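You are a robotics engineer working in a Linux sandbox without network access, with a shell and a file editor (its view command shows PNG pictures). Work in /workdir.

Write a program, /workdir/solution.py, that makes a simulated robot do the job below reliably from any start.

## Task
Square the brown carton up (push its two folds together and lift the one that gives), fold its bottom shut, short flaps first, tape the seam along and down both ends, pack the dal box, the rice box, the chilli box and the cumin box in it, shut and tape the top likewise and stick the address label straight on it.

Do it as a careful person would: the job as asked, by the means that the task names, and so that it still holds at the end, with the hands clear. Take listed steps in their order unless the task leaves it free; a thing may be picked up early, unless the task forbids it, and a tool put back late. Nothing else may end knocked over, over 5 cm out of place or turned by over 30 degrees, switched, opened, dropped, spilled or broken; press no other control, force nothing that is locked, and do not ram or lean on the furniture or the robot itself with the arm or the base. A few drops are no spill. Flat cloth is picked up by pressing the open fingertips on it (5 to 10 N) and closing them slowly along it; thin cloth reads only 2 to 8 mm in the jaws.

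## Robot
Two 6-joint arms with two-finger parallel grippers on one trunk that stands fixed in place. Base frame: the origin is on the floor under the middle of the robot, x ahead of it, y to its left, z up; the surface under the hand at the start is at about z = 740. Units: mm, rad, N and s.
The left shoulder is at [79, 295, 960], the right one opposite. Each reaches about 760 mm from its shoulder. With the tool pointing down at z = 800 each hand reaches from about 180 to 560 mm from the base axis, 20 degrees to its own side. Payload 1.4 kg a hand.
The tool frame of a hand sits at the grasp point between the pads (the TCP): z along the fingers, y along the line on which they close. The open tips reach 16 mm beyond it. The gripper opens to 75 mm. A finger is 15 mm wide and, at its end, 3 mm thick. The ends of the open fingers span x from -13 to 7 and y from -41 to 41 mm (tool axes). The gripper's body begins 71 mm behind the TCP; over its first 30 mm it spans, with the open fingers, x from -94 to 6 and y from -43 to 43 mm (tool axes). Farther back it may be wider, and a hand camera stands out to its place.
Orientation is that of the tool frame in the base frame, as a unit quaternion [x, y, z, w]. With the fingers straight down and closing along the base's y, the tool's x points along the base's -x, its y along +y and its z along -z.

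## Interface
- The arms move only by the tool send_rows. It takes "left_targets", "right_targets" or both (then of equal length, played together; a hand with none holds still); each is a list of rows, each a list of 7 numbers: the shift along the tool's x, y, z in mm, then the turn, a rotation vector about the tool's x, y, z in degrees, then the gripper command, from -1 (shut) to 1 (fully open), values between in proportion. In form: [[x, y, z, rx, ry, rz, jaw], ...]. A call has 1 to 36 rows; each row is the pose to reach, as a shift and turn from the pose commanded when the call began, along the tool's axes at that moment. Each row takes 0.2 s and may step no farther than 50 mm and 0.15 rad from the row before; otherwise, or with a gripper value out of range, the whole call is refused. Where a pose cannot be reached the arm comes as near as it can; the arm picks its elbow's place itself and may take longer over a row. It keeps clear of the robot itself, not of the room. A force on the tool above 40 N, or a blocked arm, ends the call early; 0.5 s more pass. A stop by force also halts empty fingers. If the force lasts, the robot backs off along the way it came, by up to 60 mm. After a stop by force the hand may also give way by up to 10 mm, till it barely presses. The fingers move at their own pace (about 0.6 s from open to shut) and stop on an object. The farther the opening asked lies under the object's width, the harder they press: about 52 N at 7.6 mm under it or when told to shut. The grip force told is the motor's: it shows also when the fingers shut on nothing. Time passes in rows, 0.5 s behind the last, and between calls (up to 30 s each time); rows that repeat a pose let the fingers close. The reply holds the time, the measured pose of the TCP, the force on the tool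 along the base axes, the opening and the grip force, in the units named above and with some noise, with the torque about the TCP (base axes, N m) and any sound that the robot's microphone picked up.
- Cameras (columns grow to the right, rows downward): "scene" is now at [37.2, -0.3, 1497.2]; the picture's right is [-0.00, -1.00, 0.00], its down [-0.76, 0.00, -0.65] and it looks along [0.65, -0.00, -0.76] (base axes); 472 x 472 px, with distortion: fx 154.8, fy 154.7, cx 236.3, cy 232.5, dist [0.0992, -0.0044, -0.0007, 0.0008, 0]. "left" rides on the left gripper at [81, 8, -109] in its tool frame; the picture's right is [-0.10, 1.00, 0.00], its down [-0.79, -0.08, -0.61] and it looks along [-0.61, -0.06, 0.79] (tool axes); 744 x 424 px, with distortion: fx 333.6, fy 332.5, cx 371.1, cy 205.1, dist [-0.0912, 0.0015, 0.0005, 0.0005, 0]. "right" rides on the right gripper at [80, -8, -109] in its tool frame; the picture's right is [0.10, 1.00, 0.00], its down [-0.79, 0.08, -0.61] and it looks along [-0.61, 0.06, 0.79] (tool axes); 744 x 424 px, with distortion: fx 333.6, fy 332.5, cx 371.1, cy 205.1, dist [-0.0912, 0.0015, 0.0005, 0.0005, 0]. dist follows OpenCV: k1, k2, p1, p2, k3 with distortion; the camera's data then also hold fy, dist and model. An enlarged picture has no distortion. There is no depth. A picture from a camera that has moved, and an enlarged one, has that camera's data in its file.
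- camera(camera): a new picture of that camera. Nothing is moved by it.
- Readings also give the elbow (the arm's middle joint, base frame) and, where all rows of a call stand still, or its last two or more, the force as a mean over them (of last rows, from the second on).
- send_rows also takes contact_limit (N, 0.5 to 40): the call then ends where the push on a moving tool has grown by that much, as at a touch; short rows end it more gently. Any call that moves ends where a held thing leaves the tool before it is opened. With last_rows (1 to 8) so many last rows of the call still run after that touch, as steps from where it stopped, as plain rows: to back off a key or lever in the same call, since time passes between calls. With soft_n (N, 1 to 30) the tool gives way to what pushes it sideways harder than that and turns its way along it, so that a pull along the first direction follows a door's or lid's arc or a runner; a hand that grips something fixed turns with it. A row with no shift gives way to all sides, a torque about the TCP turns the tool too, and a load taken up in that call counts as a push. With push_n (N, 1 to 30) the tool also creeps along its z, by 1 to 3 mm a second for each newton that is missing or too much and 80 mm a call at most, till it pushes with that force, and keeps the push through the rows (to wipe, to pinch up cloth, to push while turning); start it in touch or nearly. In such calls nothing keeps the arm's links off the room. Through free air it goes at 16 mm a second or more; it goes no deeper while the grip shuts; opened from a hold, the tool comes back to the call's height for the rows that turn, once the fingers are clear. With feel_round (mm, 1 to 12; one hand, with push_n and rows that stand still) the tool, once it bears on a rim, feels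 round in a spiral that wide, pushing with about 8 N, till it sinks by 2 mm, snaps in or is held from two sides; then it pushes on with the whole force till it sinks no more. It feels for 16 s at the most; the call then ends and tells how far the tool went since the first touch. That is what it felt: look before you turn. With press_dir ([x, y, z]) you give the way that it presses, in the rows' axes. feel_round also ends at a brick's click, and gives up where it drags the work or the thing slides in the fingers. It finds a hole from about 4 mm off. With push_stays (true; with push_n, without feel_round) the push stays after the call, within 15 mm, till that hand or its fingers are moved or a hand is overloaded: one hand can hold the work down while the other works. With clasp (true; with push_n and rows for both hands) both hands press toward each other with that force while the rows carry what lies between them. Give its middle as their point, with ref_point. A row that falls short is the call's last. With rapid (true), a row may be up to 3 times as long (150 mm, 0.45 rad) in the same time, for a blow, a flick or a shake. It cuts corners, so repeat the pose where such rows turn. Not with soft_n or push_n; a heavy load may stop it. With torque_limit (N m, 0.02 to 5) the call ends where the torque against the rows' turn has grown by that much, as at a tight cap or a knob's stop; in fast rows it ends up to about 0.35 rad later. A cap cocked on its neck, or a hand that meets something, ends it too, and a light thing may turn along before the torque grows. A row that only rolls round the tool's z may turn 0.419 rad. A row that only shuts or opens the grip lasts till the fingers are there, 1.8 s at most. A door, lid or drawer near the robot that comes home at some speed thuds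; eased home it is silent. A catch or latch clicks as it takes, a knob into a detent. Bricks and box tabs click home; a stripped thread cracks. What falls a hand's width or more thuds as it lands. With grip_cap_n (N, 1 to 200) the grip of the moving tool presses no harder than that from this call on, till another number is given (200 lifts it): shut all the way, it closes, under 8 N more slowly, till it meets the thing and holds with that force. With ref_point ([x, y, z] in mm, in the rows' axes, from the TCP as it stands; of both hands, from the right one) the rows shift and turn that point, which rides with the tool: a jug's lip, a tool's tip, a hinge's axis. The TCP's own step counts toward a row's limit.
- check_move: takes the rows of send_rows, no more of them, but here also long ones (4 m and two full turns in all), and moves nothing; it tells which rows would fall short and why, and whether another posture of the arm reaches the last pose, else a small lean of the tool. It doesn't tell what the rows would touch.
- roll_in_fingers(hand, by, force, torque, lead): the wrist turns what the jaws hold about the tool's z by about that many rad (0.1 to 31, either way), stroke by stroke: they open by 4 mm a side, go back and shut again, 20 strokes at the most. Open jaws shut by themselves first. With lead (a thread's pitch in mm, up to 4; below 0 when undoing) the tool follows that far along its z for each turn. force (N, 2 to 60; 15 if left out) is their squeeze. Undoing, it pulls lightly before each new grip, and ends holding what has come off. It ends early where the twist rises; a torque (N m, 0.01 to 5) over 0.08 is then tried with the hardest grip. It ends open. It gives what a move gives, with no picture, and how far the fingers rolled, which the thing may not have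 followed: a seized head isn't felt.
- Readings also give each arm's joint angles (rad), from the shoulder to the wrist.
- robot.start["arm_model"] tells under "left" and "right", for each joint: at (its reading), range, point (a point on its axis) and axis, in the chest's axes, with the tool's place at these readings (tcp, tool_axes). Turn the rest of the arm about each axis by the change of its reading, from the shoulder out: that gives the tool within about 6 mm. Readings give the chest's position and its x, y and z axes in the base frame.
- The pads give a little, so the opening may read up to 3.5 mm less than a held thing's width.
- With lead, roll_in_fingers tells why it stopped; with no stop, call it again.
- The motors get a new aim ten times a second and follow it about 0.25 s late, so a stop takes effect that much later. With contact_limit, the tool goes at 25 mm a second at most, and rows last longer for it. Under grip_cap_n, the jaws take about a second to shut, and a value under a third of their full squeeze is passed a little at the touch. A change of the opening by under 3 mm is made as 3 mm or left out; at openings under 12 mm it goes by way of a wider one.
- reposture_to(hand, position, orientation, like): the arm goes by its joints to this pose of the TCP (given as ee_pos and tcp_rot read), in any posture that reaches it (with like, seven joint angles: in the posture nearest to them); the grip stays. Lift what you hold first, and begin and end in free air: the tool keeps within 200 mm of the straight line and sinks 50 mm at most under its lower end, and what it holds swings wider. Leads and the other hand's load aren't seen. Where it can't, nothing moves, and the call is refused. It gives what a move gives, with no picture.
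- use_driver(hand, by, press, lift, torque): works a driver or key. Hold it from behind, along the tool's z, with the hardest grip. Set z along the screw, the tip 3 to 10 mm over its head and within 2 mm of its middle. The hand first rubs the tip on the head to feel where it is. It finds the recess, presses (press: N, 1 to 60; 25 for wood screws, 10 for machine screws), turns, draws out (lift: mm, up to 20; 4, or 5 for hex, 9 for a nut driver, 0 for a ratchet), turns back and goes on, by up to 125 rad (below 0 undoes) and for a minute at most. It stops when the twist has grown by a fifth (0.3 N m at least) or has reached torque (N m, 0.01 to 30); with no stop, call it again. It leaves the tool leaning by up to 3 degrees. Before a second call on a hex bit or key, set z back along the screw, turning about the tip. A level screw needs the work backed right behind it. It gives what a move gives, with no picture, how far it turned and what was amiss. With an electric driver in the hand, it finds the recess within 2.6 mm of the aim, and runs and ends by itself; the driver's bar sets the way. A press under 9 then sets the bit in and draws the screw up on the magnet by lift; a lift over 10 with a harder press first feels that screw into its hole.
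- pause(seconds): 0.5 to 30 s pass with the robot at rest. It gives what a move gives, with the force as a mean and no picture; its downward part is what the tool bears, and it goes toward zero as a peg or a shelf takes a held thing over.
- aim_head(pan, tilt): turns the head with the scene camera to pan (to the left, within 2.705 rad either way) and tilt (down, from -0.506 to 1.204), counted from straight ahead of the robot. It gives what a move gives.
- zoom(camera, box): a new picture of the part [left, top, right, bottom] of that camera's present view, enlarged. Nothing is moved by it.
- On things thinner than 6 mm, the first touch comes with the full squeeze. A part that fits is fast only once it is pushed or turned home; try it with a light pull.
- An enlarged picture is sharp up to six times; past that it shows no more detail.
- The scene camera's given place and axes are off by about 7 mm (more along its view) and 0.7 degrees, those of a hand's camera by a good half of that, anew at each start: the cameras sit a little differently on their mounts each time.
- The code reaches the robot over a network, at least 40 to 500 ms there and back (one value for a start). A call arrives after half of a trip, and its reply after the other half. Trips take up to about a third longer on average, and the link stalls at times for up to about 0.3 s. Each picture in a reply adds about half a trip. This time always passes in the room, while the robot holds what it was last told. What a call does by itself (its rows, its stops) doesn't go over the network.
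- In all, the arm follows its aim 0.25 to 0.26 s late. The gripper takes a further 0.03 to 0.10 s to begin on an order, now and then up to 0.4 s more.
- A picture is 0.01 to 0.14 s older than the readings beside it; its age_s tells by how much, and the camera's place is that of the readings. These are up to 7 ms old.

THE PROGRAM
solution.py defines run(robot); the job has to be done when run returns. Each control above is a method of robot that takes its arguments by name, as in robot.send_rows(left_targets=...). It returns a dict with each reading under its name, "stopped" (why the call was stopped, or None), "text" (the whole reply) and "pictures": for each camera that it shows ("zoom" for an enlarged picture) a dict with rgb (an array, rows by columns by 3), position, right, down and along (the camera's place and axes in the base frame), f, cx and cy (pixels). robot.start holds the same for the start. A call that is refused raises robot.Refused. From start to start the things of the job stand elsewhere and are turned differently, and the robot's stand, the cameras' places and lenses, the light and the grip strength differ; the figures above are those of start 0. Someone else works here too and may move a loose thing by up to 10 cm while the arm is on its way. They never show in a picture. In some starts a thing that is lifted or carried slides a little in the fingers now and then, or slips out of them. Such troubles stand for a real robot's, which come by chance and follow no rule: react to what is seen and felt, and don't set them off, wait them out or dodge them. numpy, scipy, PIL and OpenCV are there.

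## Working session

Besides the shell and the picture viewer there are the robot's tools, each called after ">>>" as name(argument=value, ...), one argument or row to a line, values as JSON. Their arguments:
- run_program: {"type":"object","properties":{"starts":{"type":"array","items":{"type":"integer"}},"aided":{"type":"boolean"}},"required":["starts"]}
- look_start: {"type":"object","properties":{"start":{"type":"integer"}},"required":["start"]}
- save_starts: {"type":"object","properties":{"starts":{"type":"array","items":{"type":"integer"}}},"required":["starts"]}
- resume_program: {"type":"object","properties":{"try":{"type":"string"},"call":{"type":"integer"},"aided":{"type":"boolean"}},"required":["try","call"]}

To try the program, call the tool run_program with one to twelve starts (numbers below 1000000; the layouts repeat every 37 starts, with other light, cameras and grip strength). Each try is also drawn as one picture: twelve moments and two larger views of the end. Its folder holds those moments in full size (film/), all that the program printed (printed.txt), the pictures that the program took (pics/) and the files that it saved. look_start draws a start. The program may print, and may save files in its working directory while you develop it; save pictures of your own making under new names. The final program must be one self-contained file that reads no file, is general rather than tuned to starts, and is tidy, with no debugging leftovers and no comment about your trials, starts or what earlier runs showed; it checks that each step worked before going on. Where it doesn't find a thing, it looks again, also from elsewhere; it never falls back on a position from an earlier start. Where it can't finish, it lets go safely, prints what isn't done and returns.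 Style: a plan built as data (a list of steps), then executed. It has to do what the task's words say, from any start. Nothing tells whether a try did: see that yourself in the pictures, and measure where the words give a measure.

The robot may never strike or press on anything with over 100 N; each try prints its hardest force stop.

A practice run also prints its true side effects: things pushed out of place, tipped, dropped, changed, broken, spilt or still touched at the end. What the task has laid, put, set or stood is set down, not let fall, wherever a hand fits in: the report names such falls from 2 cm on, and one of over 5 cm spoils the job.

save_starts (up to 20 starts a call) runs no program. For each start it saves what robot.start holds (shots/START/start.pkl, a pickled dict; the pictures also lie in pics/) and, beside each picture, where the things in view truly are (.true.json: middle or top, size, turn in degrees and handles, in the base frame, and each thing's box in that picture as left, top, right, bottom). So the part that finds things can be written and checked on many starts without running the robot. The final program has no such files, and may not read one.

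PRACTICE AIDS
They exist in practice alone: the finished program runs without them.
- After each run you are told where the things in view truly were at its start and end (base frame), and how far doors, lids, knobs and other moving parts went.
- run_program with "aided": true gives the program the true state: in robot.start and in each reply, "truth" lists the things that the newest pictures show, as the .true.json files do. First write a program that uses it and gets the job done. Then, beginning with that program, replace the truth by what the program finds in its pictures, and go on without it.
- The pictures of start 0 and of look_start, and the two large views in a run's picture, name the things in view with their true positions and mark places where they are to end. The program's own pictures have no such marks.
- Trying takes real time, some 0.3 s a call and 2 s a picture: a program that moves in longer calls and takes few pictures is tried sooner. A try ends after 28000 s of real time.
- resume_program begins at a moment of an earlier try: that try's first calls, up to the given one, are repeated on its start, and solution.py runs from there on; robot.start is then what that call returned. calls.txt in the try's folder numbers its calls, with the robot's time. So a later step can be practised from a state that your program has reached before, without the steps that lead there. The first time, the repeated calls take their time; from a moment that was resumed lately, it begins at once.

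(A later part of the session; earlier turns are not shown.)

```bash
cd /workdir; ls src dev; cat src/a_geom.py src/b_rig.py
```

```text
dev:
arms.py
b.sh
clear.py
dbg.py
dry.py
dry2.py
e1.py
e10.py
e11.py
e12.py
e13.py
e14.py
e15.py
e16.py
e17.py
e18.py
e19.py
e2.py
e20.py
e3.py
e4.py
e5.py
e6.py
e7.py
e8.py
e9.py
fitk.py
kin.py
last.sh
lib0.py
mk.sh
mont.py
s1.py
s2.py
s3.py
show.sh
sv.py
t1.py
t2.py
t3.py
truth.py
vw.py
x1.py
x2.py
x3.py

src:
a_geom.py
b_rig.py
d_poses.py
e_job.py
"""Squares up a flat carton, tapes its bottom, packs four boxes, tapes the top and labels it."""
from collections import namedtuple

import cv2
import numpy as np
from scipy import ndimage
from scipy.optimize import least_squares, minimize
from scipy.spatial.transform import Rotation

# ---------------------------------------------------------------- geometry (mm, N; angles in degrees)

X, Y, Z = np.eye(3)
TABLE = 740.0
SIDE = {'left': 1, 'right': -1}
HANDS = tuple(SIDE)


def unit(v):
    return np.asarray(v, float) / np.linalg.norm(v)


def sin(a):
    return np.sin(np.radians(a))


def cos(a):
    return np.cos(np.radians(a))


def wrap(a, period=360):
    return (a + period / 2) % period - period / 2


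def rot(axis, a):
    return Rotation.from_rotvec(unit(axis) * a, degrees=True).as_matrix()


def heading(a, dip=0):
    """Unit vector that points to the compass angle a and dips under the horizontal."""
    return np.array([cos(a) * cos(dip), sin(a) * cos(dip), -sin(dip)])


def bearing(v):
    return np.degrees(np.arctan2(v[1], v[0]))


def tool(z, x=-Z):
    """Tool axes with the fingers along z and the camera's side as near to x as can be."""
    z = unit(z)
    y = unit(np.cross(z, x))
    return np.column_stack([np.cross(y, z), y, z])


class Place(namedtuple('Place', 'x y yaw')):
    """A thing's place on the table; e runs along it, f across it."""

    @property
    def e(self):
        return heading(self.yaw)

    @property
    def f(self):
        return heading(self.yaw - 90)

    def at(self, s=0, t=0, z=0):
        return np.array([self.x, self.y, z]) + s * self.e + t * self.f

    def moved(self, s=0, t=0, turn=0):
        return Place(*self.at(s, t)[:2], self.yaw + turn)

    def toward(self, other, part):
        return Place(*(np.array(self) + part * (np.array(other) - np.array(self))))

    def distance(self, other):
        return np.hypot(self.x - other.x, self.y - other.y)

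    def local(self, points):
        d = np.asarray(points, float)[..., :2] - self[:2]
        return np.stack([d @ self.e[:2], d @ self.f[:2]], -1)


# ---------------------------------------------------------------- the arms' model

LOW = np.degrees([-2.583, -1.535, 0.035, -1.535, 0.035, -2.059])
HIGH = np.degrees([3.019, 2.059, 3.054, 1.535, 3.106, 2.059])
UPPER, FORE, KINK, LINK = 264.0, 252.25, 13.76, 73.9
WRIST_TO_TCP = np.array([44.0, 0, 166.5])
FINGERTIP = np.array([-3.0, 0, 16])
STIFFNESS = np.array([80, 80, 80, 10, 10, 10]) * 1000.0  # N mm per rad


def arm_base(hand):
    return np.array([60.0, 300 * SIDE[hand], 960])


def chain(hand, q):
    """TCP, tool axes and the (point, axis) of each joint."""
    s, base = SIDE[hand], arm_base(hand)
    plane = rot(Z, -s * q[0])
    along = lambda a: plane @ [sin(a), 0, cos(a)]
    pitch = q[1] + q[2] + q[3]
    shoulder = base + plane @ [20, 0, 0]
    elbow = shoulder + UPPER * along(q[1])
    fore = elbow + FORE * along(q[1] + q[2] - KINK)
    wrist = fore + LINK * along(pitch)
    link = plane @ rot(Y, pitch)
    R = link @ rot(X, -s * (q[4] - 90)) @ rot(Z, -s * q[5])
    joints = [(base, -s * Z), (shoulder, plane[:, 1]), (elbow, plane[:, 1]), (fore, plane[:, 1]),
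              (wrist, -s * link[:, 0]), (wrist, -s * R[:, 2])]
    return wrist + R @ WRIST_TO_TCP, R, joints


def solve(hand, p, R):
    """Joint angles for a pose, and the margin to the nearest limit (below 0: out of reach)."""
    s = SIDE[hand]
    wrist = p - R @ WRIST_TO_TCP - arm_base(hand)
    M = rot(Z, bearing(wrist)).T @ R
    pitch = wrap(np.degrees(np.arctan2(M[0, 2], M[2, 2])) - 135) + 135
    bend = -np.degrees(np.arcsin(np.clip(M[1, 2], -1, 1)))
    roll = bearing(((rot(Y, pitch) @ rot(X, bend)).T @ M)[:, 0])
    r, z = np.hypot(*wrist[:2]) - 20 - LINK * sin(pitch), wrist[2] - LINK * cos(pitch)
    span = np.hypot(r, z)
    elbow = np.degrees(np.arccos(np.clip((span ** 2 - UPPER ** 2 - FORE ** 2) / (2 * UPPER * FORE), -1, 1)))
    lift = np.degrees(np.arctan2(r, z) - np.arctan2(FORE * sin(elbow), UPPER + FORE * cos(elbow)))
    q = np.array([-s * bearing(wrist), lift, elbow + KINK, pitch - lift - elbow - KINK, 90 - s * bend, -s * roll])
    return q, min((q - LOW).min(), (HIGH - q).min(), (UPPER + FORE - span) / 2)


Goal = namedtuple('Goal', 'p R gap', defaults=[None])


def loaded(hand, p, R, loads, gap=None):
    """The command that keeps the soft arm at (p, R) while it exerts the (force, point) loads."""
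    q, margin = solve(hand, p, R)
    p0, R0, joints = chain(hand, q)
    torque = np.array([sum(np.cross(at - point, force) @ axis for force, at in loads) for point, axis in joints])
    p1, R1, _ = chain(hand, np.clip(q + np.degrees(torque / STIFFNESS), LOW + 0.5, HIGH - 0.5))
    return Goal(p1, R1, gap)


def touch(hand, tip, R, force=(0, 0, 0), gap=None):
    """Goal that puts the fingertips at tip, pushing with that force."""
    return loaded(hand, tip - R @ FINGERTIP, R, [(np.asarray(force, float), tip)], gap)


class Trouble(Exception):
    """A step did not work."""




# ---------------------------------------------------------------- the things

END, HALF, HEIGHT, FLAP = 122, 87, 105, 86  # the carton: half its length, half its width, its walls, its flaps
FACE = {'bottom': TABLE + HEIGHT + FLAP - 2, 'top': TABLE + HEIGHT}  # height of the side that is being shut
BOXES = {'dal': (100, 50, 66), 'rice': (100, 50, 66), 'chilli': (85, 45, 60), 'cumin': (85, 45, 60)}
# ---------------------------------------------------------------- moving

REST = {h: Goal(np.array([270.0, 560 * s, 1040]), tool(heading(50 * s, 50))) for h, s in SIDE.items()}


class Rig:
    """Both arms, moved through goals in the base frame."""

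    def __init__(self, robot):
        self.robot = robot
        self.state = robot.start
        self.aim = {h: Goal(*self.pose(h), min(75, self.gap(h) + 0.5)) for h in HANDS}
        self.heard = ''

    def pose(self, hand):
        return np.array(self.state[hand + '_ee_pos']), Rotation.from_quat(self.state[hand + '_tcp_rot']).as_matrix()

    def tip(self, hand):
        p, R = self.pose(hand)
        return p + R @ FINGERTIP

    def gap(self, hand):
        return self.state[hand + '_finger_gap']

    def call(self, name, **arguments):
        self.state = {**self.state, **getattr(self.robot, name)(**arguments)}
        self.heard += ''.join(line for line in self.state['text'].splitlines() if line.startswith('heard'))
        return self.state

    def pause(self, seconds):
        self.call('pause', seconds=seconds)

    def move(self, *stops, step=45, turn=8, hold=0, **options):
        """Goes in straight lines through the stops, each a dict of goals by hand."""
        now = {h: self.aim[h] for h in HANDS if any(h in stop for stop in stops)}
        rows = []
        for stop in stops:
            stop = {h: stop.get(h, now[h]) for h in now}
            stop = {h: g if g.gap is not None else g._replace(gap=now[h].gap) for h, g in stop.items()}
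            spin = {h: Rotation.from_matrix(now[h].R.T @ stop[h].R).as_rotvec() for h in now}
            n = max(max(np.linalg.norm(stop[h].p - now[h].p) / step, np.degrees(np.linalg.norm(spin[h])) / turn) for h in now)
            n = max(1, int(np.ceil(n - 1e-6)))
            for k in np.arange(1, n + 1) / n:
                rows.append({h: Goal(now[h].p + k * (stop[h].p - now[h].p),
                                     now[h].R @ Rotation.from_rotvec(k * spin[h]).as_matrix(), stop[h].gap) for h in now})
            now = stop
        rows += rows[-1:] * hold
        for first in range(0, len(rows), 36):
            self.send(rows[first:first + 36], options)

    def send(self, rows, options):
        targets = {}
        for h in rows[0]:
            p, R, _ = self.aim[h]
            targets[h + '_targets'] = [[*map(float, R.T @ (row[h].p - p)),
                                        *map(float, Rotation.from_matrix(R.T @ row[h].R).as_rotvec(degrees=True)),
                                        float(np.clip(row[h].gap / 37.5 - 1, -1, 1))] for row in rows]
        reply = self.call('send_rows', **targets, **options)
        self.aim.update(rows[-1])
        if reply['stopped'] or 'out of reach' in reply['text']:
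            for h in rows[0]:
                self.aim[h] = Goal(*self.pose(h), self.aim[h].gap)
            raise Trouble('a move ended early: %s' % (reply['stopped'] or 'out of reach'))

    def arc(self, goals):
        """Stops that lead to the goals by turning the joints evenly."""
        ends = {h: (solve(h, *self.aim[h][:2])[0], solve(h, *g[:2])[0]) for h, g in goals.items()}
        n = 1 + int(max(np.abs(b - a).max() for a, b in ends.values()) / 7)
        return [{h: Goal(*chain(h, a + (b - a) * k / n)[:2], goals[h].gap) for h, (a, b) in ends.items()}
                for k in range(1, n + 1)]

    def swing(self, goals, *stops, **options):
        self.move(*self.arc(goals), *stops, **options)

    def shifted(self, by, hands=HANDS, gap=None):
        """Goals that lie by that much from where the hands are now."""
        return {h: Goal(self.pose(h)[0] + by, self.pose(h)[1], gap) for h in hands}

    def jaws(self, hand, gap, hold=3, **options):
        self.move({hand: self.aim[hand]._replace(gap=gap)}, hold=hold, **options)

    def rest(self, *hands):
        self.swing({h: REST[h] for h in hands or HANDS})
```

```bash
cd /workdir; cat src/d_poses.py src/e_job.py; cat dev/b.sh; cat dev/truth.py dev/dbg.py
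```

```text
# ---------------------------------------------------------------- how the hands meet the things

ROLLER, ROLLER_RADIUS = np.array([196.0, 33, -6]), 12  # in the tool's axes, with the gun held for taping
ROLLER_SIDE, ROLLER_SAG = 27, 8
GUN_MIDDLE, GUN_WEIGHT = np.array([60.0, 0, -6]), 3.8


def eased(hand, p, R, point=(0, 0, 0)):
    """Goal with the point of the tool at p, tilted outward as far as the wrist needs."""
    across = heading(bearing(p - arm_base(hand)) - 90)
    goals = [Goal(p - tilted @ point, tilted) for tilted in (rot(across, a) @ R for a in range(0, 70, 3))]
    return next((g for g in goals if solve(hand, g.p, g.R)[1] > 3), goals[0])


def on_gun(place, taping, lift=0, held=False, gap=None):
    """The right hand on the handle of the lying gun; for taping its camera faces the roller."""
    R = tool(-Z, place.e if taping else -place.e)
    p, R, _ = eased('right', place.at(-55 if taping else -80, 17, 763 + lift), R)
    return {'right': loaded('right', p, R, [(held * GUN_WEIGHT * Z, place.at(5, 17, p[2]))], gap)}


def rolling(c, s, t, z, force=(0, 0, 0), lean=3):
    """The gun upright, with its roller at (s, t, z) of the carton c."""
    R = tool(c.f, -heading(c.yaw, -90 + lean))
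    at = c.at(s, t, z)
    p = at - R @ ROLLER
    return {'right': loaded('right', p, R, [(GUN_WEIGHT * Z, p + R @ GUN_MIDDLE), (np.array(force), at)])}


def holding(c, z, down, back=0, gap=60, s=45, t=0):
    """The left fingers flat on both long flaps."""
    R = tool(heading(c.yaw + 189, 20))
    tip = c.at(s, t, z + 2)
    return {'left': loaded('left', tip - R @ [7, 0, 16], R, [(-down * Z - back * c.e, tip)], gap)}


def squeezing(c, line, z, force=0, out=0):
    """Both fingertips on opposite walls, on the line through the middle with that bearing."""
    along = np.abs(c.local(c.at() + heading(line)))
    radius = 1 / max(along / [END, HALF]) + out
    goals = {}
    for h, s in SIDE.items():
        tip = c.at(0, 0, z) + s * radius * heading(line)
        arm = bearing(tip - arm_base(h))
        aim = arm + np.clip(wrap(line + 90 + 90 * s - arm), -50, 50)
        goals[h] = touch(h, tip, tool(heading(aim, 30)), -s * force * heading(line), 0)
    return goals


def clasping(c, z, roll, force=0, out=0, weight=0.5):
    """The carton on a spit: the shut left fingers as a pivot, the open right ones to drive it."""
    goals = {}
    for h, s in SIDE.items():
        axis = unit(-s * c.e + (0.13 + out / 300) * c.f - 0.08 * Z)
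        R = rot(axis, -s * roll) @ tool(axis, c.f)
        goals[h] = touch(h, c.at(s * (END + out), 0, z), R, -s * force * c.e + weight * Z * (force > 0), 0 if s > 0 else 50)
    return goals


def on_short_flaps(c, z, angle, off=0, force=0, hands=HANDS, t=0):
    """A fingertip on the outside of each short flap, which is folded by that angle."""
    goals = {}
    for h in hands:
        s = SIDE[h]
        up, outside = cos(angle) * Z - s * sin(angle) * c.e, sin(angle) * Z + s * cos(angle) * c.e
        R = tool(heading(c.yaw + 90 + 107 * s, np.interp(angle, [0, 60, 90, 150], [12, 15, 25, 65])))
        goals[h] = touch(h, c.at(118 * s, t, z) + 60 * up + (6 + off) * outside, R, -force * outside, 0)
    return goals


def on_long_flaps(c, z, angle, off=0, force=0, hands=HANDS, back=0, lean=0.22):
    """The flat of the left fingers on the near long flap, of the right fingers on the far one."""
    goals = {}
    for h in hands:
        s = SIDE[h]
        up, outside = cos(angle) * Z + s * sin(angle) * c.f, sin(angle) * Z - s * cos(angle) * c.f
        slant = lean if s > 0 else np.interp(angle, [0, 60], [0.05, lean])
        R = tool(-s * c.e - slant * outside + 0.15 * sin(angle) * c.f - 0.05 * Z, -outside)
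        goals[h] = touch(h, c.at(s * back, -83 * s, z) + 65 * up + (11 + off) * outside, R, -force * outside, 0)
    return goals


# ---------------------------------------------------------------- the steps

class Job:
    def __init__(self, robot):
        self.rig = Rig(robot)
        self.eyes = Eyes(self.rig)
        self.spot = self.carton = self.gun = self.gun_home = self.gun_park = None

    def look(self, shape):
        self.carton = self.eyes.carton(self.carton, shape)
        return self.carton

    # -- the gun

    def take_gun(self, taping=True):
        rig = self.rig
        for attempt in range(3):
            self.gun = self.eyes.gun(self.gun)
            rig.swing(on_gun(self.gun, taping, 130, gap=70), on_gun(self.gun, taping, 60))
            rig.move(on_gun(self.gun, taping), step=15, hold=2)
            rig.jaws('right', 0)
            if 15 < rig.gap('right') < 32:
                rig.move(on_gun(self.gun, taping, 40, True), step=15)
                return
            rig.jaws('right', 70)
            rig.move(on_gun(self.gun, taping, 130))
            rig.rest('right')
        raise Trouble('could not take the tape gun')

    def lay_gun(self, place, taping=True):
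        rig = self.rig
        try:
            rig.swing(on_gun(place, taping, 110 if taping else 40, True), on_gun(place, taping, 30, True))
            rig.move(on_gun(place, taping, 0, True), on_gun(place, taping), step=10, hold=1)
        except Trouble:
            pass
        rig.jaws('right', 70)
        rig.move(on_gun(place, taping, 130))
        self.gun = place
        rig.rest('right')

    # -- taping

    def hold_down(self, side):
        c, z = self.look(side), FACE[side]
        self.rig.swing(holding(c, z + 70, 0, s=110), holding(c, z + 15, 0))
        self.rig.move(holding(c, z, 0), holding(c, z, 14), step=8, hold=1)

    def let_go(self, side):
        self.rig.move(holding(self.carton, FACE[side] + 10, 0), holding(self.carton, FACE[side] + 70, 0, s=130), step=20)
        self.rig.rest('left')

    def feel(self, c, s, t, z, push):
        """Leans the roller on a wall and returns the carton's place as this hand feels it."""
        for attempt in range(3):
            self.rig.move(rolling(c, s, t, z, push), step=8, hold=2)
            p, R = self.rig.pose('right')
            miss = (p + R @ ROLLER - c.at(s, t, z)) @ unit(push)
            c = Place(*(c.at() + miss * unit(push))[:2], c.yaw)
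            grep(self, 'feel %.0f' % miss)
            if abs(miss) < 4:
                break
        return c

    def tape_half(self, side):
        """Rolls tape up the right end and on to just past the middle of the seam."""
        rig, c, top = self.rig, self.look(side), FACE[side]
        self.take_gun()
        rig.move(on_gun(self.gun, True, 190, True))
        z, end, near = top + ROLLER_SAG, -END - ROLLER_RADIUS, -HALF - ROLLER_SIDE
        rig.swing(rolling(c, -260, -60, z + 30))
        rig.move(rolling(c, -170, near - 35, z + 10), rolling(c, -85, near - 35, z - 25), hold=1)
        aim = self.feel(c, -85, near, z - 25, 3 * c.f)
        rig.move(rolling(aim, -85, near - 25, z - 25), rolling(aim, end - 35, near - 25, z - 40), rolling(aim, end - 35, 0, z - 55), hold=1)
        grep(self, 'beside')
        rig.heard = ''
        rig.move({**rolling(aim, end, 0, z - 55), **holding(c, top, 14, 4)}, step=8)
        aim = self.feel(aim, end, 0, z - 55, 5 * c.e)
        rig.move(rolling(aim, end, 0, z - 4, 6 * c.e), step=6)
        rig.move(rolling(aim, end, 0, z + 19, 3 * c.e), {**rolling(aim, -108, 0, z + 20), **holding(c, top, 14)}, step=5, hold=1)
        grep(self, 'over')
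        rig.move(rolling(aim, -108, 0, z + ROLLER_RADIUS, -7 * Z), step=6, hold=1)
        grep(self, 'top')
        rig.move(rolling(aim, 20, 0, z + ROLLER_RADIUS, -7 * Z), step=8, hold=1)
        grep(self, 'mid')
        rig.move(rolling(aim, 10, 0, z + 25), rolling(aim, 0, 0, z + 110), step=20)
        rig.move(rolling(aim, -260, 0, z + 70))
        self.let_go(side)
        self.lay_gun(self.gun_park)

    # -- moving the carton

    def slide(self, side, line, to):
        """Takes the carton lightly between two fingertips and slides it to another place."""
        rig, c, z = self.rig, self.carton, FACE[side] - 40
        rig.move(squeezing(c, line, z, out=25))
        rig.move(squeezing(c, line, z), squeezing(c, line, z, 4), step=8, hold=1)
        turn = to.yaw - c.yaw
        rig.move(*[squeezing(c.toward(to, k), line + k * turn, z, 4) for k in np.linspace(0, 1, 3 + int(abs(turn) / 7))[1:]], step=15, hold=1)
        rig.move(squeezing(to, line + turn, z), squeezing(to, line + turn, z, out=25), step=12)
        self.carton = to
        return line + turn

    def turn_round(self, side):
        rig, z = self.rig, FACE[side] - 40
        line = self.look(side).yaw
        rig.swing(squeezing(self.carton, line, z + 60, out=70))
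        for yaw, normal in ((135, 0), (225, 90), (180 + self.spot.yaw, 180)):
            c = self.look(side)
            rig.move(*[squeezing(c, a, z, out=30) for a in np.linspace(line, c.yaw - normal, 10)])
            line = self.slide(side, c.yaw - normal, self.spot._replace(yaw=yaw))
            grep(self, 'turned')
        self.carton = self.spot
        rig.move(squeezing(self.carton, line, z + 60, out=70))
        rig.rest()

    def flip(self):
        rig, c = self.rig, self.look('bottom')
        low, high, end = FACE['bottom'] - 74, 908, TABLE + 74
        rig.swing(clasping(c, low + 60, 20, out=60))
        rig.move(clasping(c, low, 8, out=25))
        rig.move(clasping(c, low, 8), clasping(c, low, 8, 10), step=8, hold=1)
        grep(self, 'clasped')
        rig.move(clasping(self.spot, high, 8, 10), step=10, hold=1)
        for roll in (53, 98, 143, 188):
            rig.move(*[clasping(self.spot, high, a, 10) for a in range(roll - 40, roll + 1, 5)], hold=1)
            grep(self, 'roll', True)
        rig.move(clasping(self.spot, end - 4, 188, 10, weight=0), step=10, hold=1)
        grep(self, 'down')
        rig.move(clasping(self.spot, end, 188), clasping(self.spot, end, 188, out=25), step=8)
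        rig.move(clasping(self.spot, end + 90, 170, out=70))
        self.carton = self.spot
        rig.rest()
#!/bin/bash
# b.sh experiment.py : truth eyes unless V=1
cd /workdir
if [ -n "$V" ]; then S=$(ls src/*.py | grep -v z_); else S=$(ls src/*.py | grep -v -e z_ -e c_); fi
cat $S dev/dbg.py dev/truth.py "$@" > solution.py
echo "raw_run = run; run = guarded(run)" >> solution.py


class TruthEyes:
    def __init__(self, rig): self.rig = rig; self._scene = None
    def zoom(self, P, half):
        if self._scene is None: self._scene = self.rig.call('camera', camera='scene')['pictures']['scene']
        c = self._scene; d = (np.array(P) - c['position']) @ np.array([c['right'], c['down'], c['along']]).T
        x = d[:2] / d[2]; u = c['f'] * x * (1 + 0.099 * (x @ x)) + [c['cx'], c['cy']]; w = half * c['f'] / np.linalg.norm(d)
        return self.rig.call('zoom', camera='scene', box=[int(v) for v in np.clip([u[0] - w, u[1] - w, u[0] + w, u[1] + w], 0, 472)])
    def carton(self, guess, shape):
        self.zoom(guess.at(0, 0, 860), 260); t = T(self.rig, 'brown carton inside')
        if t is None: return guess
        p = Place(*t['top'][:2], guess.yaw + wrap(t['yaw'] - guess.yaw, 180))
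        if shape in ('flat', 'tube'): p = p.moved(t=44.5)
        log('   carton', np.round(p), 'guess', np.round(guess)); return p
    def gun(self, guess):
        self.zoom(guess.at(0, 0, 770), 260); t = T(self.rig, 'red tape gun')
        if t is None: return guess
        log('   gun', t['centre'], t['yaw'], t['tilt'], 'guess', np.round(guess))
        return Place(*t['centre'][:2], t['yaw'])
    def box(self, name, guess):
        self.zoom(guess.at(0, 0, 770), 200); t = T(self.rig, name + ' box')
        return guess if t is None else Place(*t['centre'][:2], t['yaw'])
    def label(self, guess):
        self.zoom(guess.at(0, 0, 815), 160); t = T(self.rig, 'address label'); log('   label', t)
        return guess if t is None else Place(*t['centre'][:2], t['yaw'])
def gun_true(rig):
    t = T(rig, 'red tape gun')
    if t is None or 'handles' not in t: return None
    p, R = rig.pose('right'); u0, w0 = R[:, 0], -R[:, 2]; G0 = np.column_stack([u0, np.cross(u0, w0), w0]); c = np.array(t['centre'], float)
    def f(x):
        G = Rotation.from_rotvec(x).as_matrix() @ G0
        return np.r_[G @ [-93.5, 17, 0] - (t['handles'][0] - c), 1.5 * (np.degrees(np.arccos(G[2, 2])) - t['tilt']), (G[:2, 0] @ [-sin(t['yaw']), cos(t['yaw'])]) * 90, x * 2]
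    G = Rotation.from_rotvec(least_squares(f, np.zeros(3)).x).as_matrix() @ G0
    return c + G @ [141, 50, 0], p + R @ ROLLER
def grep(job, tag, pic=False):
    rig = job.rig
    if pic: TruthEyes.zoom(DEVEYES(rig), job.carton.at(0, 0, 870), 260)
    rep(rig, tag)
    if 10 < rig.gap('right') < 35 and rig.pose('right')[0][2] > 900:
        g = gun_true(rig)
        if g: log('      roller true', job.carton.local(g[0]).round(), round(g[0][2]), 'err', (g[0] - g[1]).round())
_de = []
def DEVEYES(rig):
    if not _de: _de.append(TruthEyes(rig))
    return _de[0]
if 'Eyes' not in globals(): Eyes = TruthEyes
# ======== development hooks
import pickle, glob, builtins, traceback
np.set_printoptions(suppress=True, linewidth=200)
def log(*a):
    with open('dbg.txt', 'a') as f: builtins.print(*a, file=f)
def T(rig, name):
    for t in rig.state.get('truth', []):
        if t['name'] == name: return t
def cstate(rig):
    o = {}
    for t in rig.state.get('truth', []):
        n = t['name']
        if n.startswith('brown'):
            n = ''.join(w[0] for w in n.split()[2:]) or 'C'
            o[n] = t['now'] if 'now' in t else (t.get('centre', t.get('top')), t.get('yaw'), t.get('tilt'))
    return ' '.join('%s:%s' % (k, str(o[k]).replace('.0', '').replace(' ', '')) for k in ('C','i','lw','lbf','rbf','fbf','bbf','ltf','rtf','ftf','btf') if k in o)
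def rep(rig, tag='', hands=HANDS):
    o = []
    for h in hands:
        p, R = rig.pose(h)
        o.append('%s tip%s e%s F%s g%.0f' % (h[0], rig.tip(h).round().astype(int), (p - rig.aim[h].p).round().astype(int), np.round(rig.state[h + '_contact_force']).astype(int), rig.gap(h)))
    log('%s t=%.0f' % (tag, rig.state['time']), ' | '.join(o), cstate(rig))
_send, _call = Rig.send, Rig.call
def send(self, rows, options):
    for h in rows[0]:
        ms = [solve(h, *r[h][:2]) for r in rows]; k = int(np.argmin([m[1] for m in ms]))
        if ms[k][1] < 0.6: log('  !! reach', h, k, len(rows), rows[k][h].p.round(), ms[k][0].round(), round(ms[k][1], 1), [f.name for f in traceback.extract_stack()[-5:-2]])
    try: _send(self, rows, options)
    finally: save_state(self)
def call(self, name, **a):
    r = _call(self, name, **a)
    extra = [l for l in r['text'].split('\n') if l and not l.startswith(('time','left_','right_','chest','head pan','left joints','right joints'))]
    if name in ('send_rows', 'pause') and (extra or r['stopped']): log('  ##', round(r['time']), r['stopped'] or '', *extra)
    return r
Rig.send, Rig.call = send, call
JOB = [None]
def key(s): return np.r_[s['left_ee_pos'], s['right_ee_pos']]
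def save_state(rig):
    d = {k: v for k, v in vars(JOB[0]).items() if k not in ('rig', 'eyes')}
    e = {k: v for k, v in vars(JOB[0].eyes).items() if k != 'rig' and not k.startswith('_')}
    with open('state2.pkl', 'ab') as f: pickle.dump((rig.state['time'], key(rig.state), pack(rig.aim), pack(d), pack(e)), f)
def pack(v):
    if isinstance(v, (Place, Goal)): return ('@', type(v).__name__, tuple(v))
    if isinstance(v, dict): return {k: pack(x) for k, x in v.items()}
    if isinstance(v, list): return [pack(x) for x in v]
    return v
def unpack(v):
    if isinstance(v, tuple) and len(v) == 3 and isinstance(v[0], str) and v[0] == '@': return globals()[v[1]](*v[2])
    if isinstance(v, dict): return {k: unpack(x) for k, x in v.items()}
    if isinstance(v, list): return [unpack(x) for x in v]
    return v
def states(fn):
    with open(fn, 'rb') as f:
        while True:
            try: yield pickle.load(f)
            except EOFError: return
def restore(job):
    JOB[0] = job; s = job.rig.state; best = None
    if s['time'] == 0: return
    for fn in sorted(glob.glob('/workdir/runs/*/state2.pkl'))[::-1]:
        for e in states(fn):
            if -0.01 < s['time'] - e[0] < 4 and np.abs(e[1] - key(s)).max() < 3 and (best is None or e[0] > best[0]): best = e
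        if best and abs(best[0] - s['time']) < 0.01: break
    if best:
        job.rig.aim = unpack(best[2]); vars(job).update(unpack(best[3])); vars(job.eyes).update(unpack(best[4]))
    else:
        for fn in sorted(glob.glob('/workdir/runs/*/state.pkl'))[::-1]:
            for e in states(fn):
                if -0.01 < s['time'] - e[0] < 4 and np.abs(np.array(e[1]) - key(s)).max() < 3 and (best is None or e[0] > best[0]): best = e
        if best: job.rig.aim = {h: Goal(*best[2][h], (best[3][h] + 1) * 37.5) for h in HANDS}
    log('restored', best and best[0], s['time'])

def guarded(f):
    def run(robot):
        try: f(robot)
        except Exception: log(traceback.format_exc()[-700:])
    return run
```

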